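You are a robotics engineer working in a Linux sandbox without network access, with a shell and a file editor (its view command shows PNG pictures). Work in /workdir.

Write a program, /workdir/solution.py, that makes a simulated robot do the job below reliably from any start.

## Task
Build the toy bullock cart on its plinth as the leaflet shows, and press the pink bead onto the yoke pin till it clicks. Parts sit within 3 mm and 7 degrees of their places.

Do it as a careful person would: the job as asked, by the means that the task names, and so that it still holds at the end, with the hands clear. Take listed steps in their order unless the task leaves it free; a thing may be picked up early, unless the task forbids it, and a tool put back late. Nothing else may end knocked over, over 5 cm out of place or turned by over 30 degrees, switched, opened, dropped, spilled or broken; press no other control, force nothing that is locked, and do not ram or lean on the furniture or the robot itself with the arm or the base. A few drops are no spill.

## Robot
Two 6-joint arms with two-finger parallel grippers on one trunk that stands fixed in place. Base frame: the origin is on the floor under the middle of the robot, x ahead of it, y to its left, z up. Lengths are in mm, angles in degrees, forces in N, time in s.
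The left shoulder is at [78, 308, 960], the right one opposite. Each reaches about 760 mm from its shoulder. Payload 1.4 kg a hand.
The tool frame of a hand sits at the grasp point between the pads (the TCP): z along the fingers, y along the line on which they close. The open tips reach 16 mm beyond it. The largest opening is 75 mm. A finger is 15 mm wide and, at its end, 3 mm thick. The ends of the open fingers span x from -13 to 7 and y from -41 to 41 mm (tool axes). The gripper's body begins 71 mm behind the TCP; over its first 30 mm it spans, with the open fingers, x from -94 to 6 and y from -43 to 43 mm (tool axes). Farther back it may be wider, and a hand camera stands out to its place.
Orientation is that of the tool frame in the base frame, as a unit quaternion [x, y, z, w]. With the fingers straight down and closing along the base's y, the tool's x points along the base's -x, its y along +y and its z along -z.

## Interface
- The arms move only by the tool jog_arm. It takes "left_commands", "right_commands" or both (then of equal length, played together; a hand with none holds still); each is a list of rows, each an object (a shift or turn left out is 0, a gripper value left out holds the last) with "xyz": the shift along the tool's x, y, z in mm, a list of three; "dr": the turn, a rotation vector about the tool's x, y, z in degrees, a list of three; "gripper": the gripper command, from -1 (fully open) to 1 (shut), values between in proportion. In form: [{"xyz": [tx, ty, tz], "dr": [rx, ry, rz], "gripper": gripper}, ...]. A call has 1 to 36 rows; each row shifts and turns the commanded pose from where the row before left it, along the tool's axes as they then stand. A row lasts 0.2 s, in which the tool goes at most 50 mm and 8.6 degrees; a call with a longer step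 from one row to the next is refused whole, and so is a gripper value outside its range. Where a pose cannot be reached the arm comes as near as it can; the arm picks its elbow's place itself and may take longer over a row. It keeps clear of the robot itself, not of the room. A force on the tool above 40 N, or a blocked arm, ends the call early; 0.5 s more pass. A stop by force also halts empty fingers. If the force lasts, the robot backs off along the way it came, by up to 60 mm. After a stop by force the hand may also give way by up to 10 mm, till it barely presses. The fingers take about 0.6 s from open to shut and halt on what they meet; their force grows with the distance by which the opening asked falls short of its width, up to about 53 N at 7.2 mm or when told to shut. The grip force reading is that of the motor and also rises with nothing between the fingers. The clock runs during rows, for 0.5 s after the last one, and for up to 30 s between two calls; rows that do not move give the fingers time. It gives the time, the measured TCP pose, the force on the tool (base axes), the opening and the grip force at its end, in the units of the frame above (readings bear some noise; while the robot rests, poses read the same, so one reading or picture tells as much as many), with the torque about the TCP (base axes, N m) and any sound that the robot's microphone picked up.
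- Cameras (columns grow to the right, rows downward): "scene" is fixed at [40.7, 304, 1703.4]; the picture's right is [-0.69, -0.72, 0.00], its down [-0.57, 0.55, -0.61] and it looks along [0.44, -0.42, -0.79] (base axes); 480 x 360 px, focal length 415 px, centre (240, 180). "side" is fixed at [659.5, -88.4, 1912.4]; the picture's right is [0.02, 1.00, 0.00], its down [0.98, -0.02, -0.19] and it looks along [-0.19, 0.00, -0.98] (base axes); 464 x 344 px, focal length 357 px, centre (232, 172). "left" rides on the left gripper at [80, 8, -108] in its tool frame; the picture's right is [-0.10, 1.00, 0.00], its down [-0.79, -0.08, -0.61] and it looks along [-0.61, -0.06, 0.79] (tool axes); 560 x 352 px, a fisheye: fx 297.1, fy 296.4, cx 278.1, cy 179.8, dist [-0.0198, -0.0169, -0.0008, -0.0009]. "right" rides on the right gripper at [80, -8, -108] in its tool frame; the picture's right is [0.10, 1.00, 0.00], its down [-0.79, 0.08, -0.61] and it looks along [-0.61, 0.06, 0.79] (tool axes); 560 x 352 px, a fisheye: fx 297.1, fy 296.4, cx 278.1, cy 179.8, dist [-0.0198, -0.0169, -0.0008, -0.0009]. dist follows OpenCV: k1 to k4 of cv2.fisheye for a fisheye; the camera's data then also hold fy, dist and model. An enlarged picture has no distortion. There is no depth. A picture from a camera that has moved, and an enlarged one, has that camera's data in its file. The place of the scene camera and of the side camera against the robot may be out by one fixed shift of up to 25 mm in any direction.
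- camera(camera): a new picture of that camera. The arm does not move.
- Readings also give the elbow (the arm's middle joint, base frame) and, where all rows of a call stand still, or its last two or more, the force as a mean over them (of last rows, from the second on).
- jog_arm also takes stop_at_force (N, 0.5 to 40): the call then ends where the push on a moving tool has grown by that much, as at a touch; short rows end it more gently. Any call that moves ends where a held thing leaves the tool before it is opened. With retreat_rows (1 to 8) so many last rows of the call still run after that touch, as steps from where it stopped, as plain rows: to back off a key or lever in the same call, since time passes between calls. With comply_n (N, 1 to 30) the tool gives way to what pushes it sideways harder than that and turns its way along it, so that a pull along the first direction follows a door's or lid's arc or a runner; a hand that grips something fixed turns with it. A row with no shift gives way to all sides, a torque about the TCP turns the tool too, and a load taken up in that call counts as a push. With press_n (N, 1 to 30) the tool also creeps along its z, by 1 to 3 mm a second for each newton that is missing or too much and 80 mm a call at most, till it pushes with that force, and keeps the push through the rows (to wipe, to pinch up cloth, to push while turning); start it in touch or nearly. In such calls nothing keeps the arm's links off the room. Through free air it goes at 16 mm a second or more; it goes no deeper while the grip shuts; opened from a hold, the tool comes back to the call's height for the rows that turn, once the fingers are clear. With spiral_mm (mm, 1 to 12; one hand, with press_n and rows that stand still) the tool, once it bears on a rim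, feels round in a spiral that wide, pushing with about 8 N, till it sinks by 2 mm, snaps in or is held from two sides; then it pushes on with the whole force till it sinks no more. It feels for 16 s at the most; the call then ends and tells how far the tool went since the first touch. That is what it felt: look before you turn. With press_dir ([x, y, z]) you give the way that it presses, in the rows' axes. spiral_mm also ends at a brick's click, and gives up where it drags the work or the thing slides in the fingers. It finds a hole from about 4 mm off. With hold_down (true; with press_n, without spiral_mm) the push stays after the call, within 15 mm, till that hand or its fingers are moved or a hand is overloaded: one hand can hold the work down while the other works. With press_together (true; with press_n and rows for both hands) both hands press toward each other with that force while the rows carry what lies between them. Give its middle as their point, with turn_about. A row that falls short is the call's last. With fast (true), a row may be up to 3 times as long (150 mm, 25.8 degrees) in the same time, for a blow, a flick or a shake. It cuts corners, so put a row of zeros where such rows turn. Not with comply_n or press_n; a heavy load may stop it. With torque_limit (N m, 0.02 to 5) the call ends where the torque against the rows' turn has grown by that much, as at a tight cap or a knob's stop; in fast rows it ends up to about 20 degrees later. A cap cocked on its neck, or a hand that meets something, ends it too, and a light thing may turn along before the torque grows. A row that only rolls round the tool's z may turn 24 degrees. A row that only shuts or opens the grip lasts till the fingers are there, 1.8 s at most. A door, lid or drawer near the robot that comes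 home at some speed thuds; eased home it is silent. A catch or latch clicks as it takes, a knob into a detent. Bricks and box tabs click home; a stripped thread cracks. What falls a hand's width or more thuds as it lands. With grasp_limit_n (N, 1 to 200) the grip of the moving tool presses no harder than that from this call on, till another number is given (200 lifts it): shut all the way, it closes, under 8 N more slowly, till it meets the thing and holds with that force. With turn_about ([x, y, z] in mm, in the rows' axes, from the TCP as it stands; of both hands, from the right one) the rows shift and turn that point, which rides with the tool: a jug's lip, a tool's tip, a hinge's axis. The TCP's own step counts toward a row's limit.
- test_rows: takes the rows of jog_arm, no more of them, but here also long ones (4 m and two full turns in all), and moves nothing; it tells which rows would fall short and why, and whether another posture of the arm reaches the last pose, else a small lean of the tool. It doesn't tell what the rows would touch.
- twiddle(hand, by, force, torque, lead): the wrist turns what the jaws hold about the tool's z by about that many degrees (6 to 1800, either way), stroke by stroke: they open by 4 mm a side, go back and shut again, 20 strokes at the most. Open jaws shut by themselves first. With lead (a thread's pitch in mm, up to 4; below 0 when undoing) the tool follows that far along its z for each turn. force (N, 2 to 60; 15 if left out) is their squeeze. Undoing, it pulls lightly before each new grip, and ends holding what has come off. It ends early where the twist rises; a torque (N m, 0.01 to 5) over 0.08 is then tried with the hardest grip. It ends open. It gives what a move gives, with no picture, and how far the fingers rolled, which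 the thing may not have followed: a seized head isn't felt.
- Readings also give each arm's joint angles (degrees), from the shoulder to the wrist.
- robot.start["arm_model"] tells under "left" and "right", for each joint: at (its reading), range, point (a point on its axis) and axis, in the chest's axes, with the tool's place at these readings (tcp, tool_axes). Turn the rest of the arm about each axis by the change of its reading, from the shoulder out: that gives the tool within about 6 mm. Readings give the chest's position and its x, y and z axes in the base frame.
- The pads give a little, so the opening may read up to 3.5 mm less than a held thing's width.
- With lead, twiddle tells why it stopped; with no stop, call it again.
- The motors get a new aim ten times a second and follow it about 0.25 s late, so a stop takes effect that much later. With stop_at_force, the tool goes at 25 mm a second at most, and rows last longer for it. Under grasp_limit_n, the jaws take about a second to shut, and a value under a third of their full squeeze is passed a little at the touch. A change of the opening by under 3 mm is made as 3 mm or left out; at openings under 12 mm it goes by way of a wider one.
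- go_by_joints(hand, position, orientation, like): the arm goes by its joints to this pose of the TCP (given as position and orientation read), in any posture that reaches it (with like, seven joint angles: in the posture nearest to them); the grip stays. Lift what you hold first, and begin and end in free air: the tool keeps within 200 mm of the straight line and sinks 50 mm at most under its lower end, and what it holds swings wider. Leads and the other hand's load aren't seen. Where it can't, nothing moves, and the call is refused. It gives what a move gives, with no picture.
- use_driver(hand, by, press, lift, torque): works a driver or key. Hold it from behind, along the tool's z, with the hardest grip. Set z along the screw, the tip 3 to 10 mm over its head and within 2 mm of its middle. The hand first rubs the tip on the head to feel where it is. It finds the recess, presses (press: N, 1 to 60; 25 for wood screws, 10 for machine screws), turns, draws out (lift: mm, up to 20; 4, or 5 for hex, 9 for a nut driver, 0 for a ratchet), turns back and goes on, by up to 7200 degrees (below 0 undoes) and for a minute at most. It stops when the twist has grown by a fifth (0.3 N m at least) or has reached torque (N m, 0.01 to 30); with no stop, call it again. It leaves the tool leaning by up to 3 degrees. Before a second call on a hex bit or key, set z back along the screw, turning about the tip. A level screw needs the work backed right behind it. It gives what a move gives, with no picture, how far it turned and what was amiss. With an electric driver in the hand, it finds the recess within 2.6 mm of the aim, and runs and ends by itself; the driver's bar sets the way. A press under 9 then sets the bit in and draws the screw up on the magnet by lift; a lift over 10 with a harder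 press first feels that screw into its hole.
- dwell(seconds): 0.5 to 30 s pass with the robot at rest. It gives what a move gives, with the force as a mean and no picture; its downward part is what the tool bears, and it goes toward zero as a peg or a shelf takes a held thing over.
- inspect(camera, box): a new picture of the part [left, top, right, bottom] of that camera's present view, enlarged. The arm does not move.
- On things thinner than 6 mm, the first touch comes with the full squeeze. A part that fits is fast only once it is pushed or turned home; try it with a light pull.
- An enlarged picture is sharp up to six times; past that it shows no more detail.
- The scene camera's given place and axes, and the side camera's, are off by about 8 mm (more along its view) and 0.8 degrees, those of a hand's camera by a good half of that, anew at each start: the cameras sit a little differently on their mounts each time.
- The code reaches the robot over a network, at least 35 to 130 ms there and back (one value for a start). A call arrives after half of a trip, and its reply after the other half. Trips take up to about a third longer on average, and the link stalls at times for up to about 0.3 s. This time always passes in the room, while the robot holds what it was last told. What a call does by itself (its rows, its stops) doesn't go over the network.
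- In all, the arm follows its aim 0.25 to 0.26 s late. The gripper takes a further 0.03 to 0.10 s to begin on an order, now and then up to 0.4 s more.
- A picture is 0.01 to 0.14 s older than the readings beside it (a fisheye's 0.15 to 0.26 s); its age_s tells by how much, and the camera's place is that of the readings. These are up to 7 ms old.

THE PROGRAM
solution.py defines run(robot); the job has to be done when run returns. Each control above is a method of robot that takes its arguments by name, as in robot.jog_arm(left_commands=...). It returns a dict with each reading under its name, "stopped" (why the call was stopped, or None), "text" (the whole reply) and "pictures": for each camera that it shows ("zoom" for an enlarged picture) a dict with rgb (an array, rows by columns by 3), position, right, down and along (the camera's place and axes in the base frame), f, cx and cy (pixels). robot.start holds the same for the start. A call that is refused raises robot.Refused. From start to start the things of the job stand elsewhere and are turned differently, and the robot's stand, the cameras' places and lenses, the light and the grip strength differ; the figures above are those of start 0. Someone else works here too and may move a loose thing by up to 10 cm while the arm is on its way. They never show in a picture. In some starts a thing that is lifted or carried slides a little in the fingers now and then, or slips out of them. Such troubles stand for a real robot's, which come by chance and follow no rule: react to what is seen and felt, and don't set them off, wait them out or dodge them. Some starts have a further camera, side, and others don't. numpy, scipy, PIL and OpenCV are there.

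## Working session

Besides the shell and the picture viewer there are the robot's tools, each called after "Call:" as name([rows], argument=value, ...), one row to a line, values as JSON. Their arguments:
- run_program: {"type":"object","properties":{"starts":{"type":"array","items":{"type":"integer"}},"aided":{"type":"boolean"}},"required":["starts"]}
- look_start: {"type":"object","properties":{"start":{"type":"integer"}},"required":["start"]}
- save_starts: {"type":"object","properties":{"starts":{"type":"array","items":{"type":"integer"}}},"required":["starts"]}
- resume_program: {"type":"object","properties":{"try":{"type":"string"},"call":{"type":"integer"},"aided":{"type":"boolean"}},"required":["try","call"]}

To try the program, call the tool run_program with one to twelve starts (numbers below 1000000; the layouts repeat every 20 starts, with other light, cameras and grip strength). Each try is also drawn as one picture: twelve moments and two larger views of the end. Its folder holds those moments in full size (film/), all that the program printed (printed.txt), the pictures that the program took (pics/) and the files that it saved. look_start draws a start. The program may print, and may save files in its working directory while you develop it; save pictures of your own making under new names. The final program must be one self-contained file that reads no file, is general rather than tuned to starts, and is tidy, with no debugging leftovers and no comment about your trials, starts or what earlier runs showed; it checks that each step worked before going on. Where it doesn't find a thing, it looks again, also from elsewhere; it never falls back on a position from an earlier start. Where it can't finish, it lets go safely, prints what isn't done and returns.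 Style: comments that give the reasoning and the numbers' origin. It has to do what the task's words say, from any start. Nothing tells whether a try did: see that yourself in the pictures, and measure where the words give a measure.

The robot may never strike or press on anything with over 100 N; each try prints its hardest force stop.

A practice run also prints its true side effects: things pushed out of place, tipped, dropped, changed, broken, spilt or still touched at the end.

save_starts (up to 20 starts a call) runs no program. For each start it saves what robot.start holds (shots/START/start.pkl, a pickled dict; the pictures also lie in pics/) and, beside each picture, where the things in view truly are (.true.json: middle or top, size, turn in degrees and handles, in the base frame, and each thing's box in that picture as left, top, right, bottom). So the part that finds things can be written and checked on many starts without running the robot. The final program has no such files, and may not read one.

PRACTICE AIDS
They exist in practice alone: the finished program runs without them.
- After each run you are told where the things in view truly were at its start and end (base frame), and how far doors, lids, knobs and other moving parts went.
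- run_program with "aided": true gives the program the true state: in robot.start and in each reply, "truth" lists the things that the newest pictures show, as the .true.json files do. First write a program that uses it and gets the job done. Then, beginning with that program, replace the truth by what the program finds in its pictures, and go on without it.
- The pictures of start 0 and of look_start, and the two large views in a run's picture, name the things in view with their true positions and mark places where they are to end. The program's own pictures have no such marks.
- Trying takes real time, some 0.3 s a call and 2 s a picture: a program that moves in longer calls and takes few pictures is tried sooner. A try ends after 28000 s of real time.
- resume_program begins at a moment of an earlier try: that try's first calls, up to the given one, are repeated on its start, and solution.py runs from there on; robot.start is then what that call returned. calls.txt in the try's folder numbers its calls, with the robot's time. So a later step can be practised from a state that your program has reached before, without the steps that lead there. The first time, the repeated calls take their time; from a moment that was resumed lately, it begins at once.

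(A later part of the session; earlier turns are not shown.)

```bash
cd /workdir && sed -n 276,428p src/i_job.py
```

```text
class Fitter(Robot):
    """Takes parts from where they lie to where they are wanted."""

    def __init__(self, robot):
        super().__init__(robot)
        self.fitted = {}        # station: part

    def shaken(self, hand, pushed=False):
        """After a touch, the hand may have bent, the part slid in it and the plinth shifted. While it is pushed on,
        the bed rocks on its posts by up to 7 degrees."""
        hand.wander(30)
        if hand.held is not None:
            hand.held.loosen(1.5, 0.5)
        self.world.plinth.jolt(0.6)
        for station, part in self.fitted.items():
            station.assume(part, np.clip(station.misfit(part)[2, 3], 0, 3) if part.name == 'wheel' else 0, 0.5)
        if self.world.bed in self.fitted.values():
            self.world.bed.loosen(np.array([3.5 if pushed else 1, 0, 0]), 0, about=np.zeros(3))

    def choose_grasp(self, part, goals):
        """The route, hand, width and grasp. Where room is tight, the fingers open less, or take the part to a better
        place first."""
        loose, options = part.parent is None, []
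        rest = Station(None, part.pose(), 0 if loose else 12, upright=PRESSING if part.must_click and not loose else 1)
        for spare, makeshift, drawback in ((14, False, 0), (8, False, 1.5), (9, True, 3.5))[:2 + (len(part.kind.makeshifts) > 0)]:
            if all(cost > 2 + drawback for cost, _ in options):
                route = Route(self.world, self.hands, part, None if makeshift else goals, spare, makeshift)
                choice = route.pick(rest)
                options += [(choice[0] + drawback, (route, *choice[1:]))] if choice else []
        if not options:
            part.checked = False
            raise Trouble(f'there is no way to take the {part.name} to its place')
        log('   tightness', [round(option[0], 1) for option in options])
        return min(options, key=lambda option: option[0])[1]

    def reach_for(self, part, goals):
        """Chooses a grasp that leads to one of the goals, and brings the open hand before it."""
        for _ in range(4):
            self.locate(part)
            route, hand, width, grasp = self.choose_grasp(part, goals)
            tool = part.pose() @ grasp
            log('pick', part.name, hand.name, 'cost %.1f' % route.cost, 'direct' if route.next in route.goals else 'via', 'w %.1f' % width, 'at', tool[:3, 3].round(), 'z', tool[:3, 2].round(2), 'grasp', grasp[:3, 3].round(), 'q', (hand.joints_for(tool) / DEG).round())
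            # The fingers open wider than planned where that leaves them more room.
            openings = np.minimum(route.opening(width) + np.arange(0, 13, 4), OPEN)
            costs = Room(self.world).crowding(np.tile(tool, (4, 1, 1)), openings, np.zeros(3), 5) - 0.02 * openings
            log('   opening', openings[costs.argmin()] - route.opening(width), costs.round(2))
            self.travel(hand, hand.joints_for(tool @ shift(-BACK_OFF * Z)), openings[costs.argmin()])
            part.jolt(0.5)
            if self.spot(hand.camera, part, np.vstack([near_fingers(hand, part), around(tool[:3, 3], 50)])):
                copies = part.kind.copies[part.kind.alike] @ grasp
                changes = inverse(tool) @ part.pose() @ copies
                best = np.argmax(np.trace(changes, axis1=1, axis2=2))
                if np.linalg.norm(changes[best, :3, 3]) < 16 and np.linalg.norm(rotvec(changes[best])) < 12 * DEG:
                    return hand, route, width, copies[best]
            elif part.parent is not None:
                part.parent.checked = False
        raise Trouble(f'the {part.name} does not stay where it is seen')

    def grasp(self, part, goals):
        """Grasps a part in a way that leads to one of its goals. Returns the hand and the route."""
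        hand, route, width, grasp = self.reach_for(part, goals)
        part.grips.append((hand, grasp))

        def tool(gap=0):
            return part.pose() @ grasp @ shift(-gap * Z)

        def miss():
            return (inverse(hand.pose()) @ tool())[:3, 3]

        part.checked = False
        aside = int(np.linalg.norm(miss()[:2]) > 3)
        hand.slide(*[tool(0.8 * BACK_OFF)] * aside, tool(11), tool(2), pace=[0.5] * (1 + aside) + [GENTLY])
        for count in range(4):
            part.jolt(0.3)
            seen = self.look(hand.camera, near_fingers(hand, part), part).support.get(part, 0)
            if seen < World.FAIR - 0.05 or np.linalg.norm(miss()) > 17:        # to follow it then would only drag it on
                raise Trouble(f'the {part.name} is not between the fingers')
            moved = hand.trim(np.zeros((1, 3)), tool()[None, :3, 3])
            if np.linalg.norm(miss()) < 3.5 + 0.3 * count:
                if moved < 6 or moved == np.inf or count >= 2:
                    break
            elif count < 3:     # a fingertip stands on something: it is lifted, lined up and set down anew
                tips, way = np.array([12 * Z]), -hand.pose()[:3, 2]
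                hand.go([hand.led_on(tips, way, 6)], 0.2, free=False)
                hand.trim(tips, carry(tool(3), tips), way, 6, 1)
                hand.stab(tips, carry(tool(3), tips), way, 3)
        else:
            raise Trouble(f'the fingers do not get round the {part.name}')
        aside = miss()[1]
        log('  grasp error', miss().round(1), (rotvec(inverse(hand.pose()) @ tool()) / DEG).round(1))
        hand.grip(0)
        log('  width', hand.width)
        if not (max(width - 4.5, 0.5) if route.pivot is None else 3) < hand.width < width + 2.5:         # the pads give by up to 3.5 mm
            raise Trouble(f'the fingers closed to {hand.width:.0f} mm on the {part.name}, not to {width:.0f} mm')
        part.hand_over(hand)
        part.local, part.checked, hand.held = shift(-aside * Y) @ part.local, True, part
        part.loosen(3, np.array([0.8, 1, 0.8]))
        return hand, route

    def see_roll(self, hand, pivot):
        """A bar or a base that is pinched aslant may stay so, or roll till its faces lie on the pads."""
        world, part = self.world, hand.held
        period, sliding = (np.pi, 2.5) if part.name == 'bullock' else (np.pi / 2, 0.7)
        tilt = (np.arctan2(part.local[1, 2], part.local[1, 1]) + (period - np.pi) / 2) % period - period / 2
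        picture, before, tries = hand.camera.zoom(near_fingers(hand, part)), world.remember(), []
        for roll in np.linspace(0, tilt, int(abs(tilt) / (8 * DEG)) + 2):
            part.local = shift(pivot) @ turn(part.local[:3, 0], roll) @ shift(-pivot) @ part.local
            part.loosen(3, sliding)
            tries.append((self.read(picture, part).support.get(part, 0), world.remember()))
            log('   roll', round(roll / DEG), 'of', round(tilt / DEG), round(tries[-1][0], 2), 'left', round(np.arctan2(part.local[1, 2], part.local[1, 1]) / DEG, 1))
            world.restore(before)
        world.restore(max(tries, key=lambda one: one[0])[1])

    def put_down(self, hand, station, copy):
        part = hand.held

        def tool(gap):
            return shift(gap * Z) @ station.pose() @ copy @ inverse(part.local)

        log('put', part.name, 'at', station.pose()[:3, 3].round(), 'up', station.pose()[:3, 2].round(2), 'z', tool(0)[:3, 2].round(2))
        self.travel(hand, hand.joints_for(tool(25)))
        self.look(hand.camera, around(part.middle(), min(part.shape.reach + 80, 150)), part)
        hand.slide(tool(7), tool(-2), pace=(0.3, GENTLY), free=False)
        self.release(hand, None)
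        part.put(None, self.world.settle(part.shape, station.pose() @ copy), 0.1, 0.1)
        part.jolt(1.5)
        self.spot(hand.camera, part, around(part.middle(), min(part.shape.reach + 40, 150)))

    def release(self, hand, base):
        """Opens the fingers as far as there is room for, and draws them back."""
        part, hand.held = hand.held, None
        part.hand_over(base)
        openings = np.clip(hand.width + np.array([20, 14, 9, 6]), 13, OPEN)
        gaps = Room(self.world, part).arm_gaps(hand, np.tile(hand.joints, (4, 1)), openings)
        hand.grip(openings[np.argmax(np.minimum(gaps, (2.5, 2.5, 2.5, 0)))])      # the least only where more would touch
        hand.withdraw(-BACK_OFF * hand.pose()[:3, 2])

    def bring(self, part, goals):
        """Takes a part to one of the goals, if need be by way of other places, and returns that goal.
        With no goals, any place that is out of the way will do."""
        for _ in range(6):
            if part.parent in self.hands:
                hand, route = part.parent, Route(self.world, self.hands, part, goals, 14)
            else:
                begun = [goal for goal in goals or [] if goal.depth and part in self.world.scenery and goal.engages(part)]
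                hand, route = self.grasp(part, begun or goals)
                if begun and (part.must_click or begun[0].engages(part)):
                    Fitting(self, hand, begun[0], begun[0].copy_for(part)).run(begun=True)
                    return begun[0]
                hand.slide(shift(35 * Z) @ hand.pose(), pace=0.3, free=False)
                if route.pivot is not None and not part.kind.round:
                    self.see_roll(hand, route.pivot)
```

```bash
cd /workdir && awk -F'[][ ]' '$2>=850 && $2<=1010' runs/034_start70/log.txt | cut -c1-230 | head -150
```

```text
[850 1587/2114]     look right j0 yoke 0.78
[850 1587/2114]       trim [[1.3, -2.4, -4.0]] [ 0.    0.56  0.   -0.63 -0.87  0.  ] False
[851 1588/2115]       trim [[-0.1, -2.4, -4.7]] [ 0.    0.58  0.    0.   -0.67  1.71] False
[853 1591/2117]       trim [[-2.1, -1.9, -2.4]] [ 0.   -0.8   0.39  0.   -0.42 -0.03] False
[854 1592/2117]       trim [[-2.2, -1.6, -2.5]] [ 0.   -0.63  0.    0.4  -0.32 -0.05] False
[855 1594/2118]       trim [[-1.0, -0.3, -3.0]] [ 0.   -0.53  0.    0.    0.    0.  ] False
[856 1595/2119]       trim [[-0.4, -0.1, -2.4]] [ 0.  -0.6  0.   0.   0.   0. ] False
[857 1596/2120]       trim [[-1.9, 0.5, -6.0]] [ 0.   -0.    0.    0.    0.33  0.6 ] False
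[858 1597/2121]       trim [[-2.0, -0.4, -6.0]] [ 0. -0.  0.  0.  0.  0.] True
[859 1599/2122]       led 4.6 1.7 joint 2
[860 1600/2122]       led 1.7 1.7 joint 2
[861 1600/2124]     look right j0 yoke 0.77
[861 1600/2124]       trim [[1.3, -1.4, -4.4]] [ 0.    0.61  0.   -0.7  -0.57  0.  ] False
[862 1602/2125]       trim [[0.8, -1.3, -4.6]] [ 0.    0.62  0.   -0.61 -0.49  0.  ] False
[863 1603/2126] TROUBLE the fingers do not get round the yoke
[867 1611/2139]     look left j3 bed 0.67 wheel 0.76 wheel 0.68 stake 0.64 stake 0.61 stake 0.73 stake 0.74 stake 0.48 rail 0.82 rail 0.80 plint 0.75 bullo 0.81 bullo 0.77 drive 0.74 churn 0.78 linch 0.75 linch 0.86
[867 1611/2139]    unsure yellow stake 0.48 [[-4.0, 9.3, -0.9]] 9
[869 1619/2146]     look right j0 stake 0.81 stake 0.78
[869 1619/2146] CHECKPOINT 869 17
[871 1623/2150]     look right j0 
[871 1623/2151]     find yoke True (array([ 590., -174.,  767.]), array([0., 0., 1.])) ['2444 0.80 101', '2378 0.80 100']
[871 1623/2208]    tightness [5.6, 6.7]
[871 1623/2208] pick yoke right cost 16.0 direct w 13.1 at [ 585. -156.  777.] z [ 0.37 -0.09 -0.92] grasp [-18.  -4.  14.] q [ 13.  56.  73.  33.  -6. 103.]
[871 1623/2208]    opening 0.0 [6.   6.93 9.18 7.7 ]
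[873 1655/2222]     look right j0 yoke 0.87
[875 1658/2225]     look right j0 yoke 0.78
[875 1658/2225]       trim [[-0.2, -2.3, -6.8]] [ 0.    0.77  0.   -0.4  -0.74  0.  ] False
[876 1659/2226]       trim [[-2.0, -3.1, -7.5]] [ 0.    0.75  0.    0.   -0.88 -0.69] False
[878 1662/2228]       trim [[-4.0, -3.9, -5.9]] [ 0.   -0.    0.    0.8  -0.9  -0.08] False
[879 1663/2229]       trim [[-3.4, -3.1, -4.7]] [ 0.   -0.46  0.    0.69 -0.69 -0.08] False
[880 1664/2230]       trim [[-3.5, -0.8, -4.8]] [ 0.   -0.    0.    0.46  0.   -0.47] False
[881 1666/2231]       trim [[-4.0, -0.9, -5.3]] [ 0.   -0.    0.    0.56  0.   -0.48] False
[882 1667/2232]       trim [[-3.7, -0.9, -5.1]] [ 0.   -0.    0.    0.53  0.   -0.18] False
[883 1668/2233]       trim [[-3.8, 0.1, -5.1]] [ 0.  -0.   0.   0.5  0.3 -0.1] False
[884 1669/2234]       trim [[-3.8, 0.1, -5.1]] [ 0.  -0.   0.   0.5  0.3 -0.1] False
[885 1670/2235]       trim [[-2.9, 0.3, -4.7]] [ 0.   -0.    0.    0.    0.22 -1.79] False
[886 1672/2235]       trim [[-2.9, -0.1, -5.0]] [ 0.03 -0.    0.    0.    0.   -1.78] False
[888 1674/2237]       led 3.5 2.9 joint 2
[889 1675/2238]       led 2.9 2.9 joint 2
[890 1677/2240]       led 2.9 2.0 joint 2
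[891 1677/2241]     look right j0 yoke 0.80
[891 1677/2241]       trim [[-1.3, -0.9, -7.6]] [ 0.    0.87  0.   -0.31 -0.2   0.  ] False
[892 1679/2242]       trim [[-1.5, -1.9, -8.9]] [ 0.    0.99  0.   -0.28 -0.52  0.  ] False
[894 1682/2244]       trim [[-3.3, -1.6, -7.5]] [ 0.   -0.    0.    0.   -0.31 -1.61] False
[895 1683/2245]       trim [[-2.9, -1.3, -6.4]] [ 0. -0.  0.  0.  0.  0.] True
[896 1684/2246]       led 4.8 4.0 joint 2
[897 1685/2247]       led 4.0 4.3 joint 2
[898 1687/2248]       led 4.3 3.3 joint 2
[899 1687/2249]     look right j0 yoke 0.81
[899 1687/2249]       trim [[-1.4, -1.2, -7.6]] [ 0.    0.85  0.   -0.25 -0.28  0.  ] False
[900 1689/2250]       trim [[-1.4, -1.2, -8.7]] [ 0.    0.99  0.   -0.35 -0.27  0.  ] False
[902 1692/2252]       trim [[-4.0, -1.0, -7.6]] [-0.03 -0.    0.    0.    0.   -2.33] False
[903 1693/2253]       trim [[-3.3, -1.0, -6.4]] [-0.03 -0.    0.    0.    0.   -1.89] False
[904 1694/2254]       trim [[-3.1, -1.9, -6.3]] [ 0.   -0.    0.    0.   -0.39 -2.15] False
[905 1695/2255]       trim [[-3.1, -1.3, -6.1]] [ 0.   -0.    0.    0.   -0.16 -1.92] False
[906 1697/2256]       trim [[-3.4, -1.0, -6.4]] [-0.01 -0.    0.    0.    0.   -2.16] False
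[907 1698/2257]       trim [[-3.5, -1.9, -6.4]] [ 0.   -0.    0.    0.   -0.29 -2.69] False
[908 1699/2258]       trim [[-2.9, -1.9, -5.7]] [ 0.   -0.    0.    0.   -0.32 -2.24] False
[909 1700/2258]       trim [[-3.0, -3.1, -6.0]] [ 0.   -0.    0.    0.   -0.63 -2.78] False
[910 1701/2259]       trim [[-3.2, -2.5, -5.8]] [ 0.   -0.    0.    0.   -0.41 -2.89] False
[912 1704/2261]       led 4.1 3.5 joint 2
[913 1705/2262]       led 3.5 3.5 joint 2
[914 1707/2264]       led 3.5 3.3 joint 2
[915 1707/2265]     look right j0 yoke 0.74
[915 1707/2265]       trim [[0.7, -5.0, -7.7]] [ 0.    0.87  0.   -0.48 -1.69  0.  ] False
[916 1709/2266]       trim [[-0.2, -5.0, -9.0]] [ 0.    0.99  0.   -0.36 -1.61  0.  ] False
[917 1710/2267] TROUBLE the fingers do not get round the yoke
[921 1717/2281]     look left j1 bed 0.66 wheel 0.76 wheel 0.70 stake 0.66 stake 0.55 stake 0.72 stake 0.61 stake 0.72 stake 0.86 rail 0.83 rail 0.84 plint 0.71 bullo 0.80 bullo 0.77 drive 0.73 churn 0.81 linch 0.80 linch 0.84
[921 1717/2281] CHECKPOINT 921 17
[923 1724/2286]     look right j0 
[923 1724/2287]     find yoke True (array([ 590., -174.,  767.]), array([ 0.01, -0.01,  1.  ])) ['2427 0.79 96', '2180 0.79 95']
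[923 1724/2342]    tightness [5.8, 5.9]
[923 1724/2342] pick yoke right cost 18.9 direct w 13.1 at [ 587. -153.  777.] z [ 0.35 -0.3  -0.89] grasp [-21.  -4.  13.] q [ 18.  59.  64.  44. -20. 112.]
[923 1724/2342]    opening 0.0 [6.18 8.85 7.31 8.23]
[925 1756/2356]     look right j0 yoke 0.82
[927 1758/2358]     look right j0 yoke 0.75
[927 1758/2358]       trim [[4.7, -4.4, -7.7]] [ 0.    1.14  0.   -1.67 -1.92  0.  ] False
[928 1760/2359]       trim [[2.1, -4.1, -7.6]] [ 0.    1.04  0.   -1.   -1.54  0.  ] False
[930 1763/2361]       trim [[-3.7, -2.1, -7.0]] [ 0.   -0.    0.    0.46 -0.25  0.  ] False
[931 1764/2362]       trim [[-3.1, -1.5, -6.0]] [ 0.   -0.    0.    0.   -0.33 -2.26] False
[932 1765/2363]       trim [[-3.1, -1.6, -5.9]] [ 0.   -0.    0.    0.   -0.33 -2.26] False
[933 1766/2364]       trim [[-3.6, -1.2, -6.2]] [ 0.   -0.    0.    0.39  0.   -0.4 ] False
[934 1768/2365]       trim [[-3.2, -0.4, -6.1]] [ 0.03 -0.    0.    0.    0.   -1.83] False
[935 1769/2366]       trim [[-3.5, -0.1, -6.1]] [ 0.   -0.    0.    0.    0.21 -2.11] False
[936 1770/2367]       trim [[-3.3, -0.3, -6.0]] [ 0.05 -0.    0.    0.    0.   -1.99] False
[937 1771/2368]       trim [[-3.2, -0.1, -5.5]] [ 0.   -0.    0.    0.    0.2  -2.02] False
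[938 1772/2369]       trim [[-3.7, -0.5, -6.0]] [ 0.04 -0.    0.    0.    0.   -2.61] False
[940 1775/2370]       led 3.9 2.7 joint 2
[941 1776/2371]       led 2.7 3.0 joint 2
[942 1778/2373]       led 3.0 2.9 joint 2
[943 1778/2374]     look right j0 yoke 0.78
[943 1778/2374]       trim [[-1.5, -4.5, -8.5]] [ 0.    1.01  0.    0.   -1.27  0.68] False
[944 1780/2375]       trim [[-1.7, -4.4, -8.9]] [ 0.    1.04  0.    0.   -1.2   0.49] False
[946 1782/2377]       trim [[-4.7, -1.9, -8.3]] [-0.02 -0.    0.    0.58  0.   -0.1 ] False
[947 1784/2378]       trim [[-4.4, -1.8, -7.3]] [-0.02 -0.    0.    0.56  0.   -0.1 ] False
[948 1785/2379]       trim [[-4.1, -1.3, -7.2]] [-0.02 -0.    0.    0.    0.   -2.75] False
[949 1786/2380]       trim [[-4.1, -1.4, -7.6]] [-0.02 -0.    0.    0.    0.   -2.68] False
[950 1787/2381]       trim [[-4.0, -1.4, -7.4]] [-0.01 -0.    0.    0.    0.   -2.5 ] False
[951 1789/2381]       trim [[-3.8, -1.3, -6.4]] [ 0.   -0.    0.    0.    0.   -2.69] False
[952 1790/2382]       trim [[-3.3, -1.0, -6.2]] [ 0.02 -0.    0.    0.    0.   -2.  ] False
[953 1791/2383]       trim [[3.6, 4.2, -0.2]] [ 0.   -0.79  0.   -1.14  0.87  0.21] False
[954 1792/2384]       trim [[4.1, 6.8, 1.0]] [ 0.   -0.97  0.   -1.28  1.62  0.24] False
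[956 1795/2386]       led -2.3 -3.1 joint 2
[957 1795/2387]     look right j0 yoke 0.69
[957 1795/2387]       trim [[4.3, 4.2, 0.4]] [ 0.    0.    0.   -1.24  0.92  0.  ] False
[958 1796/2388]       trim [[3.6, 3.7, -0.6]] [ 0.    0.    0.4  -1.68  0.79  0.  ] False
[960 1799/2390]       trim [[1.0, 5.5, 0.5]] [ 0.   -0.91 -0.24 -0.23  1.56  0.  ] False
[961 1800/2391]       trim [[0.9, 4.5, 0.9]] [ 0.   -0.88 -0.37  0.    1.28  0.  ] False
[962 1802/2392]       trim [[1.3, 3.4, 1.3]] [ 0.   -0.9  -0.36  0.    0.9   0.  ] False
[963 1803/2393]       trim [[-0.3, 0.7, -0.1]] [ 0.   -0.88  0.    0.    0.    0.  ] False
[964 1804/2394]       trim [[-0.3, 0.7, -0.1]] [ 0.   -0.88  0.    0.    0.    0.  ] False
[965 1805/2394]       trim [[-0.7, 0.6, -1.1]] [ 0.   -0.78  0.    0.    0.    0.  ] False
[966 1807/2395]       trim [[-0.1, 0.8, -0.5]] [ 0.   -0.86  0.    0.    0.    0.  ] False
[967 1808/2396]       trim [[-0.4, 0.7, -1.4]] [ 0.   -0.76  0.    0.    0.    0.  ] False
[968 1809/2396]       trim [[-1.0, 0.5, -3.3]] [ 0.   -0.56  0.    0.    0.    0.  ] False
[970 1812/2398]       led 8.7 -1.3 joint 2
[971 1813/2399]       led -1.3 -2.0 joint 2
[972 1813/2400]     look right j0 yoke 0.71
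[972 1813/2400]       trim [[2.4, 1.1, 0.5]] [ 0.03  0.03  0.   -0.67  0.    0.  ] False
[973 1814/2401]       trim [[0.2, 0.4, -1.0]] [0. 0. 0. 0. 0. 0.] True
[973 1814/2401]   grasp error [0.7 0.  0.8] [ 5.7  3.1 20.8]
[974 1816/2402]   width 10.8
[976 1818/2405]     look right j0 yoke 0.14
[976 1818/2405]    roll 0 of 20 0.14 left 20.2
[976 1818/2406]     look right j1 yoke 0.14
[976 1818/2406]    roll 7 of 20 0.14 left 13.2
[976 1818/2407]     look right j0 yoke 0.13
[976 1818/2407]    roll 14 of 20 0.13 left 6.4
[976 1818/2407]     look right j0 yoke 0.09
[976 1818/2407]    roll 20 of 20 0.09 left -0.3
[976 1818/2408] fit yoke at [357. 154. 815.] z [ 0.22  0.44 -0.87] q [54. 45. 77. 27.  7. 21.]
[976 1818/2408]    rooms [20. 20. 20. 20.] [0. 0. 0. 0.]
[979 1832/2422]     look right j0 bed 0.60 yoke 0.42
[979 1832/2422]    miss [[-4.5, 1.65, 34.84], [-3.37, -7.79, 34.99]] was [[1.8, -0.5, 33.7], [1.8, 0.1, 32.5]] [-4.7 -0.4 13.6] sd [1.22 0.75 0.81]
[980 1840/2429]    views 19 [(7.6, [0.18, -0.68, -0.71]), (7.8, [0.21, -0.8, -0.56]), (8.0, [-0.0, -0.71, -0.71])] took [ 0.18 -0.68 -0.71]
[981 1840/2434]     look left j1 bed 0.67 yoke 0.76
[981 1840/2434]    miss [[-3.23, -0.18, 31.44], [-1.18, -12.76, 30.15]] was [[-4.5, 1.6, 34.8], [-3.4, -7.8, 35.0]] [-12.1  -3.8  18.1] sd [0.3  1.07 1.14]
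[982 1844/2437] TROUBLE there is no room for the hand as the yoke sits in it
[985 1848/2444]     look left j0 bed 0.71 wheel 0.80 wheel 0.72 stake 0.83 stake 0.76 stake 0.72 stake 0.76 stake 0.77 rail 0.64 rail 0.71 plint 0.73 bullo 0.75 bullo 0.66 drive 0.69 linch 0.85 linch 0.77
[985 1848/2444]    unsure rail 0.64 [[0.1, 0.9, 2.3], [0.1, -1.1, 1.6]] 3
[985 1848/2444]    unsure rail 0.71 [[-0.5, 3.9, -1.6], [-0.1, -3.9, 3.1]] 6
[985 1848/2445] CHECKPOINT 985 17
[985 1848/2465] fit yoke at [352. 152. 817.] z [ 0.37  0.26 -0.89] q [ 59.  51.  62.  47. -13.  44.]
[985 1848/2466]    rooms [20. 20. 20. 20.] [0.5 0.7 1.  1.6]
[988 1879/2496]     look right j0 bed 0.62 yoke 0.78
[988 1879/2496]    miss [[2.13, -2.19, 42.72], [2.18, -0.74, 41.59]] was [[2.2, -2.1, 41.9], [2.2, -1.8, 40.5]] [ 0.3 -1.6 -2.1] sd [0.69 0.31 0.49]
[989 1885/2509]    views 7 [(9.3, [0.14, -0.54, -0.83]), (10.0, [0.0, -0.71, -0.71]), (10.1, [0.18, -0.68, -0.71])] took [ 0.14 -0.54 -0.83]
[990 1885/2511]     look left j0 bed 0.55 wheel 0.40 yoke 0.85
[990 1885/2511]    miss [[2.63, -2.93, 43.08], [2.69, -1.31, 41.69]] was [[1.7, -2.2, 42.8], [1.7, -0.7, 41.7]] [-0.9 -2.  -2.4] sd [0.23 0.37 0.49]
[991 1888/2515] TROUBLE there is no room for the hand as the yoke sits in it
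```

```bash
cd /workdir && cat src/f_arm.py
```

```text
# ---------------------------------------------------------------- the arms
# Joints: heading, shoulder, elbow, wrist pitch, wrist yaw, roll. The lengths are those of the robot's arm model.

UPPER_ARM, FOREARM, WRIST, TOOL = (0, 0, 264), (-60, 0, 245), (0, 0, 74), (44, 0, 166.3)
JOINT_AXES, LINKS = (Z, Y, Y, Y, -X, Z), ((20, 0, 0), UPPER_ARM, FOREARM, WRIST, (0, 0, 0), TOOL)
# The stops, less a margin. With the elbow straighter than this the hand sways for seconds, unseen by the readings.
LOWEST, HIGHEST = np.array([-120, -60, 36, -85, -80, -115]) * DEG, np.array([120, 110, 165, 85, 80, 115]) * DEG
# Friction makes a joint stop this far short of its command after a sudden step, and after a steady move (measured).
BAND, LAG = np.array([[0.26, 1.2, 0.8, 0.7, 0.6, 0.5], [0.27, 1.2, 0.95, 1.1, 0.62, 0.55]]) * DEG
SCATTER = np.array([0.3, 0.25, 0.2, 0.18, 0.12, 0.1]) * DEG         # of a small turn; the first joint also has play
TICK = 0.1 * DEG        # joints are read in such steps
STIFFNESS = np.array([80, 80, 80, 10, 10, 10]) * 1000.0     # N mm a radian; from how joints lag under a known push
HELD_UP = np.array([2.5, 4.5, 4.5, 4.5, 4, 4]) * DEG        # twice the most that a joint falls short in free air
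OPEN = 75
GENTLY = 0.1        # of the full speed: 24 mm a second, at which a touch on the table stays far under 40 N


def link_poses(side, joints):
    """The frames at the shoulder, elbow, wrist pitch, wrist centre (twice) and TCP."""
    pose, poses = shift(60, 300 * side, 960), []
    for axis, link, angle in zip(JOINT_AXES, LINKS, np.moveaxis(joints, -1, 0)):
        pose = pose @ turn(axis, angle) @ shift(link)
        poses.append(pose)
    return poses


def joints_for(side, poses):
    """The joint angles that give these TCP poses, with the elbow up; NaN beyond the arm's reach."""
    x, y, z = np.moveaxis(poses[..., :3, :3], (-1, -2), (0, 1))
    wrist = TOOL[0] * -x + TOOL[2] * -z + np.moveaxis(poses[..., :3, 3] - (60, 300 * side, 960), -1, 0)
    heading = np.arctan2(wrist[1], wrist[0])
    cos, sin = np.cos(heading), np.sin(heading)
    pitch = np.arctan2(cos * z[0] + sin * z[1], z[2]) % (2 * np.pi)
    yaw = np.arcsin(np.clip(cos * z[1] - sin * z[0], -1, 1))
    roll = np.arctan2(cos * x[1] - sin * x[0], cos * y[1] - sin * y[0])
    out = np.hypot(wrist[0], wrist[1]) - LINKS[0][0] - WRIST[2] * np.sin(pitch)
    up, upper, fore = wrist[2] - WRIST[2] * np.cos(pitch), UPPER_ARM[2], np.linalg.norm(FOREARM)
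    bend = (out ** 2 + up ** 2 - upper ** 2 - fore ** 2) / (2 * upper * fore)
    bend = np.arccos(np.where(abs(bend) < 1, bend, np.nan))
    shoulder = np.arctan2(out, up) - np.arctan2(fore * np.sin(bend), upper + fore * np.cos(bend))
    elbow = bend - np.arctan2(FOREARM[0], FOREARM[2])
    return np.stack([heading, shoulder, elbow, pitch - shoulder - elbow, yaw, roll], -1)


def camera_pose(data):
    axes = np.c_[data['right'], data['down'], data['along']]
    return frame(Rotation.from_matrix(axes).as_matrix(), data['position'])


class Camera(Node):
    """A camera; its given place is off by a little that stays the same throughout."""

    def __init__(self, world, robot, name, hand=None):
        super().__init__(world, name)
        self.robot, self.hand, self.lens = robot, hand, robot.start['pictures'][name]
        self.mount = camera_pose(self.lens) if hand is None else inverse(hand.reading) @ camera_pose(self.lens)
        self.put(hand, self.mount, *((0.8, 16) if hand is None else (0.5, 3.5)))

    def box(self, points):
        """The corners of the part of the camera's view that holds these points, as far as they are in it."""
        lens, size = self.lens, np.array(self.lens['rgb'].shape[1::-1])
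        seen = carry(inverse(self.pose()), points)
        off_axis = np.minimum(angle_between(seen, Z), 80 * DEG)[:, None]
        pixels = (lens['cx'], lens['cy']) + lens['f'] * unit(seen[:, :2]) * (off_axis if 'dist' in lens else np.tan(off_axis))
        low, high = np.clip(pixels.min(0), 0, size), np.clip(pixels.max(0), 0, size)
        half = np.maximum((high - low) / 2, size / 12)          # it is sharp up to six times
        middle = np.clip((low + high) / 2, half, size - half)
        return np.array([middle - half, middle + half]).astype(int)

    def zoom(self, points):
        return Picture(self.robot.inspect(camera=self.name, box=self.box(points).ravel().tolist())['pictures']['zoom'], self)

    def preview(self, points):
        """The view that a hand's enlarged picture of these points would have."""
        lens, size = self.lens, np.full(2, self.lens['rgb'].shape[1])
        corners = np.array(list(itertools.product(*(self.box(points) - (lens['cx'], lens['cy'])).T))) / lens['f']
        corners = unit(corners) * np.tan(np.minimum(np.linalg.norm(corners, axis=1, keepdims=True), 1.1))
        focal = size[0] / np.ptp(corners, axis=0).max()
        return View(self, focal, (size - focal * (corners.min(0) + corners.max(0))) / 2, size)


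class Hand(Node):
    """An arm. Its node is the true tool frame: the reading, turned and shifted about the TCP (in base axes) by an
    error of which one part lasts and one part wanders as the arm moves."""

    LASTING, WANDERING = np.repeat([3.5 * DEG, 6], 3), np.repeat([1.1 * DEG, 3.5], 3)
    SETTLE = 2      # rows of rest after a move; before that the hand still swings and pictures lag

    def __init__(self, world, robot, name):
        super().__init__(world, name, size=12)
        self.robot, self.side, self.held = robot, 1 if name == 'left' else -1, None
        self.errors, self.reading = np.zeros(12), None
        self.shunned = []       # postures that the arm has failed to get to
        world.spread[self.slots, self.slots] = np.diag(np.r_[self.LASTING, self.WANDERING] ** 2)
        self.fingers = [Node(world, 'finger', finger_shape(side), 0) for side in (1, -1)]
        palm = Node(world, 'palm', palm_shape(), 0)
        self.limbs = [Node(world, 'limb', Shape([rod('unknown', -np.array(link), (0, 0, 0), 50)], 30, 30), 0) for link in LINKS[1:4]]
        for node in self.fingers + [palm]:
            node.parent = self
        self.body = self.fingers + [palm] + self.limbs
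        world.scenery += self.body
        world.hands.append(self)
        self.take_in(robot.start)
        self.camera = Camera(world, robot, name, self)
        self.band, self.lag = BAND.copy(), LAG.copy()
        self.lose_aim()

    def motion(self):
        motion = np.zeros((6, len(self.belief.spread)))
        motion[:, self.slots] = np.tile(adjoint(shift(self.local[:3, 3])), 2)
        return motion

    def correct(self, step):
        self.errors = self.errors + step
        self.local = self.true_pose(self.reading)

    def true_pose(self, reading, sign=1):
        """The true pose at a reading, or with sign -1 the reading at a true pose."""
        error = sign * (self.errors[:6] + self.errors[6:])
        return frame(turn(error[:3])[:3, :3] @ reading[..., :3, :3], reading[..., :3, 3] + error[3:])

    def joints_for(self, poses):
        return joints_for(self.side, self.true_pose(poses, -1))

    def strain(self, joints):
        """The cost of a posture: 0 well within the joints' ranges, rising toward their ends, infinite beyond."""
        room = np.minimum(joints - LOWEST, HIGHEST - joints) / DEG
        cost = np.sum(np.clip(1 - room / (10, 10, 34, 12, 20, 14), 0, 1) ** 2, -1)
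        for other in self.shunned:
            cost = cost + 1.5 * np.exp(-np.sum((joints - other) ** 2, -1) / (30 * DEG) ** 2)
        return np.where(np.all(room > 0, -1), 4 * cost, np.inf)

    def wander(self, travel):
        """The wandering error is renewed over some 200 mm of travel."""
        keep, slots, spread = np.exp(-travel / 200), slice(self.slots.start + 6, self.slots.stop), self.belief.spread
        spread[slots] *= keep
        spread[:, slots] *= keep
        spread[slots, slots] += np.diag(self.WANDERING ** 2 * (1 - keep ** 2))
        self.errors = self.errors * np.repeat([1, keep], 6)

    def stand(self, joints, width):
        """Sets the arm's frames to a posture, a real or an imagined one."""
        poses = link_poses(self.side, joints)
        if self.reading is not None:
            step = inverse(self.reading) @ poses[-1]
            self.wander(np.linalg.norm(step[:3, 3]) + 200 * np.linalg.norm(rotvec(step)))
        self.joints, self.width, self.reading, self.local = joints, width, poses[-1], self.true_pose(poses[-1])
        for finger, side in zip(self.fingers, (1, -1)):
            finger.local = shift(0, side * width / 2, 0)
        for limb, pose in zip(self.limbs, poses[1:]):
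            limb.local = pose

    def take_in(self, reply):
        """Takes the pose from the joints' readings; the reading of the pose itself has more noise."""
        heading, shoulder, _, elbow, pitch, yaw, roll = np.array(reply[self.name + '_joint angles']) * DEG
        self.stand(np.array([-self.side * heading, shoulder, elbow, pitch, self.side * (yaw - 90 * DEG), -self.side * roll]),
                   reply[self.name + '_grip_width'])

    def lose_aim(self):
        """The aim is the posture to which the motors pull. It can't be read, only reckoned from the rows sent (which
        add up to aim + bias) and from where the joints stop. Once the robot has set it by itself, that starts anew."""
        self.aim, self.bias, self.aim_known = self.joints.copy(), np.zeros(6), np.zeros(6, bool)

    def rows(self, aims, paces):
        """Rows that take the aim through these postures, straight in the joints and at such shares of the full speed."""
        joints, self.aim = [self.aim + self.bias], aims[-1]
        for aim, pace in zip(np.add(aims, self.bias), np.broadcast_to(paces, len(aims))):
            for count in itertools.count(1):
                poses = link_poses(self.side, np.linspace(joints[-1], aim, count + 1))[-1]
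                moves = inverse(poses[:-1]) @ poses[1:]
                size = max(np.linalg.norm(moves[:, :3, 3], axis=1).max() / 48, np.linalg.norm(rotvec(moves), axis=1).max() / (8.4 * DEG))
                if size < pace:
                    break
            joints += list(np.linspace(joints[-1], aim, count + 1)[1:])
        poses = link_poses(self.side, np.array(joints))[-1]
        moves = inverse(poses[:-1]) @ poses[1:]
        return [{'xyz': xyz, 'dr': dr} for xyz, dr in zip(moves[:, :3, 3].tolist(), (rotvec(moves) / DEG).tolist())]

    def send(self, rows):
        """Plays rows."""
        for first in range(0, len(rows), 36):
            try:
                reply = self.robot.jog_arm(**{self.name + '_commands': rows[first:first + 36]})
            except self.robot.Refused as refusal:
                self.lose_aim()
                raise Trouble(f'a move was refused: {refusal}')
            if self.held is not None and any(sound in str(reply.get('heard')) for sound in ('snap', 'click')):
                self.held.must_click = False
            stopped = reply['stopped'] or next((key for key in reply if 'out of reach' in key), None)
            if stopped and self.held is not None:
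                reply = self.robot.dwell(seconds=0.6)       # if the part is gone, the fingers show it by then
            for hand in self.belief.hands:      # an arm at rest creeps, too
                hand.take_in(reply)
            if stopped:
                self.lose_aim()
            for hand in self.belief.hands:
                hand.check_hold()
            if stopped:
                raise Trouble(f'a move of the {self.name} arm ended early: {stopped}')

    def check_hold(self):
        """Fingers that lose a part shut all the way."""
        if self.held is not None and self.width < 0.5:
            part, self.held = self.held, None
            part.hand_over(None)
            part.local, part.checked = self.belief.settle(part.shape, part.local), False
            raise Trouble(f'the {part.name} slipped out of the {self.name} hand')

    def relax(self, *rows):
        """Takes the aim back to the joints, so that the arm no longer pushes; then plays these rows."""
        self.send(self.rows([self.joints], 1) + list(rows))

    def go(self, path, pace=1.0, opening=None, free=True):
        """Goes through these postures. Each joint's aim leads by what friction takes in its direction, and by nothing
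        where it is to stand; at a slow pace that lead is taken up first, so that the joints start together.
        A free move is one that should touch nothing."""
        aims, last, far = [self.aim], self.joints, np.sum(abs(np.diff([self.joints, *path], axis=0))) > 15 * DEG
        paces = []
        for joints, speed in zip(path, np.broadcast_to(pace, len(path))):
            change = joints - last
            ways = np.sign(change) * (abs(change) > TICK)
            if speed < 1 and np.any(abs(last + 0.9 * ways * self.band - aims[-1]) > 0.6 * self.band):
                aims.append(last + 0.9 * ways * self.band)
                paces.append(max(speed, 0.4))
            aims.append(joints + ways * self.lag)
            paces.append(speed)
            last = joints
        rows = self.rows(aims[1:], paces) + [{} for _ in range(self.SETTLE if far else 1)]
        if opening is not None:
            rows[0]['gripper'] = 1 - 2 * opening / OPEN
        self.send(rows)
        if free and (self.held is None or not self.held.large):       # under the plinth's weight the arm sags
            if self.aim_known.all() and np.any(abs(last - self.joints) > HELD_UP):
                log('      held up', ((last - self.joints) / DEG).round(1))
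                self.relax()
                self.lose_aim()
                raise Trouble(f'something holds the {self.name} arm up')
            known = self.aim_known
            self.learn_friction(self.lag, LAG, ways * (abs(change) > 3 * TICK), last - self.joints, 0.25)
            # A bias that outlasts long moves is a fault in the sum of the rows.
            self.bias = self.bias * np.where(known, 0.7 if far else 1, 0.1)

    def learn_friction(self, band, usual, ways, miss, gain, drifted=False):
        """A joint that falls short has its aim elsewhere than reckoned, or a wider band; one that drifts unasked,
        the former. The bias is bounded, since it may just as well be a touch that holds the joint back."""
        most = np.where(self.aim_known, 2, 6) * DEG
        bias = np.clip(self.bias + ((ways != 0) | drifted) * np.where(self.aim_known, gain, 0.8) * miss, -most, most)
        band[:] = np.clip(band + 0.3 * gain * self.aim_known * ways * miss, 0.7 * usual, 1.4 * usual)
        self.aim, self.bias, self.aim_known = self.aim + self.bias - bias, bias, self.aim_known | (ways != 0)

    def nudge(self, change):
        """Turns some joints a little while friction holds the rest. From rest a joint jumps by half a degree at least,
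        so smaller turns are made by a pulse of one row: the drive passes on 0.6 of that, and the joint makes 0.7 of
        what lies beyond its band. Returns False if the joints act as though the hand had met something."""
        start, ways, small = self.joints, np.sign(change), abs(change) < 0.65 * DEG
        change = np.where(small, change, change - 0.15 * DEG * ways)        # going too far would cost more
        lead = np.where(small, (change / 0.7 + ways * self.band) / 0.6, change + ways * self.band)
        aims = [start + lead, start + ~small * lead, start + ~small * change]
        if np.any(abs(self.aim - start) > 0.5 * self.band):
            aims.insert(0, start)
        self.send(self.rows(aims, 1))
        miss = start + change - self.joints + 0.5 * TICK * ways * (self.joints == start)
        if np.any(self.aim_known & (abs(miss) > 1.3 * DEG + 0.15 * abs(change))):
            log('      nudge blocked', (miss / DEG).round(1))
            self.relax()
            return False
        self.learn_friction(self.band, BAND, ways, miss / np.where(small, 0.7, 1), np.where(small, 0.45, 0.25), abs(miss) > 1.5 * TICK)
        return True

    def line(self, start, end):
        """Postures along the straight line between two true poses."""
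        count = int(np.linalg.norm(end[:3, 3] - start[:3, 3]) / 30) + 1
        shares = np.arange(1, count + 1) / count
        path = self.joints_for(shift(np.outer(shares, end[:3, 3] - start[:3, 3])) @ start @ turn(rotvec(inverse(start) @ end), shares))
        # Planning keeps a margin that may be used up here.
        if not np.all((path > LOWEST - np.array([3, 3, 10, 3, 6, 3]) * DEG) & (path < HIGHEST + 3 * DEG)):
            raise Trouble(f'the {self.name} arm does not reach')
        return list(path)

    def slide(self, *poses, pace=0.6, **options):
        """Goes to true poses in straight lines, all at one pace or each at its own."""
        lines = list(map(self.line, (self.pose(), *poses), poses))
        self.go(sum(lines, []), np.repeat(np.broadcast_to(pace, len(poses)), [len(line) for line in lines]), **options)

    def withdraw(self, move, pace=0.4):
        """Gets away from a touch by that shift or, where the arm can't do so, by rising from the shoulder."""
        try:
            path = self.line(self.pose(), shift(move) @ self.pose())
        except Trouble:
            path = [self.joints - np.eye(6)[1] * np.linalg.norm(move) / 450]
        self.go(path, pace, free=False)

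    def rates(self, points):
        """How points that ride on the tool move as each joint turns (joints, points, 3)."""
        places = carry(self.true_pose(link_poses(self.side, self.joints + 1e-4 * np.eye(7, 6))[-1]), points)
        return (places[:6] - places[6]) / 1e-4

    def leader(self, points, way):
        """The joint that moves these points most nearly along that line, and by how much for each radian."""
        rates = self.rates(points).mean(1)
        joint = np.argmax(abs(unit(rates[:5]) @ way))
        return joint, rates[joint] @ way

    def fewest_turns(self, points, miss, tolerance, way=None):
        """The change of joints that makes up for the miss of these points best, counting the scatter and the tilt that
        each joint brings. If a way is given, the joint that leads along it is free, and only the miss across it counts."""
        rates, free = self.rates(points), [] if way is None else [self.leader(points, way)[0]]
        if way is not None:     # it matters less that the points arrive together
            rates, miss = (v - 0.6 * ((v - v.mean(-2, keepdims=True)) @ way)[..., None] * way for v in (rates, miss))
        options = []
        for count in range(4):
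            for joints in itertools.combinations([joint for joint in range(6) if joint not in free], count):
                joints, change = list(joints), np.zeros(6)
                change[joints + free] = np.linalg.lstsq(rates[joints + free].reshape(-1, miss.size).T, miss.ravel(), 1e-6)[0]
                left = np.linalg.norm(miss - np.tensordot(change, rates, 1), axis=1).max()
                if count == 0 and left < tolerance:
                    return change, True
                tilt = np.linalg.norm([change[0], change[1:4].sum(), change[4], 0.4 * change[5]]) / DEG
                scatter = ((SCATTER ** 2 + (0.15 * change) ** 2) * dot(rates, rates).mean(1) + 0.02) @ (abs(change) > TICK / 2)
                options.append((left ** 2 + 0.15 * (scatter + tilt ** 2), left, change))
        _, left, change = min(options[1:], key=lambda option: option[0])
        return (change, False) if left < options[0][1] - 0.25 else (options[0][2], True)

    def trim(self, points, targets, way=None, gap=0, tolerance=1.8):
        """Brings points that ride on the tool to their targets, step by step and with as few joints as will do,
        while friction holds the others. With a way (outward), they stop about that gap short of the targets, where
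        one joint alone can take them on: its path is then free of scatter. Returns how far they were moved: infinite
        after a touch, and 100 more if they did not come to rest in line."""
        start, misses = carry(self.pose(), points), [np.inf] * 2
        for _ in range(6 if way is None else 9):
            miss = targets - carry(self.pose(), points)
            misses.append(np.linalg.norm(miss, axis=1).max())
            if way is None and misses[-1] > max(3, 0.7 * misses[-3]):       # two steps have brought it no nearer
                return np.inf
            change, done = self.fewest_turns(points, miss, tolerance, way)
            if way is not None:
                joint, rate = self.leader(points, way)
                change[joint] += gap / rate
                change[joint] *= not -gap < change[joint] * rate < 0.55 * gap
                done = done and change[joint] == 0
            log('      trim', (targets - carry(self.pose(), points)).round(1).tolist(), (change / DEG).round(2), done)
            if done:
                break
            if not self.nudge(change * (abs(change) > 0.3 * TICK)):
                return np.inf
        return np.linalg.norm(carry(self.pose(), points) - start, axis=1).max() + 100 * (way is not None and not done)

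    def led_on(self, points, way, distance):
        """The posture in which the leading joint alone has moved these points that far along the way."""
        joint, rate = self.leader(points, way)
        return self.joints + np.eye(6)[joint] * distance / rate

    def stab(self, points, targets, way, depth):
        """Takes the points on by the leading joint alone, which may fall a degree short, till they are past the targets
        or held up. Only once they are in do the other joints join in, to take them straight on to that depth."""
        def gap():
            return np.mean((carry(self.pose(), points) - targets) @ way)

        past = 3.5
        for _ in range(3):
            before, goal = gap(), self.led_on(points, way, -gap() - past)
            self.go([goal], GENTLY, free=False)
            log('      led', round(before, 1), round(gap(), 1), 'joint', self.leader(points, way)[0] + 1)
            if gap() < -2 or before - 0.7 < gap() < 2:
                break
            past += min(gap() + 3.5, 6)
        if 1.5 - depth < gap() < -2:
            end = shift(np.mean(targets - carry(self.pose(), points), 0) - depth * way) @ self.pose()
            lead = (goal - self.joints) * np.eye(6)[self.leader(points, way)[0]]
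            self.go([joints + lead for joints in self.line(self.pose(), end)], GENTLY, free=False)

    def bear(self, point, loads):
        """Bears on what the hand touches with each load in turn: a force (N) at that point of the tool and a torque
        (N mm) about it, in base axes. The wrist is so soft that an aim which merely lay beyond the touch would bend it;
        instead each joint's aim leads by its share of the load."""
        tools = self.true_pose(link_poses(self.side, self.joints + 1e-4 * np.eye(7, 6))[-1]) @ shift(point)
        rates = np.c_[tools[:6, :3, 3] - tools[6, :3, 3], rotvec(tools[:6] @ inverse(tools[6]))] / 1e-4
        leads = np.asarray(loads) @ rates.T / STIFFNESS
        leads += self.band * np.clip(3 * leads / self.band, -1, 1)
        self.send(self.rows(list(self.joints + leads), 0.35) + [{}])

    def grip(self, opening):
        self.relax({'gripper': 1 - 2 * opening / OPEN}, {})
```

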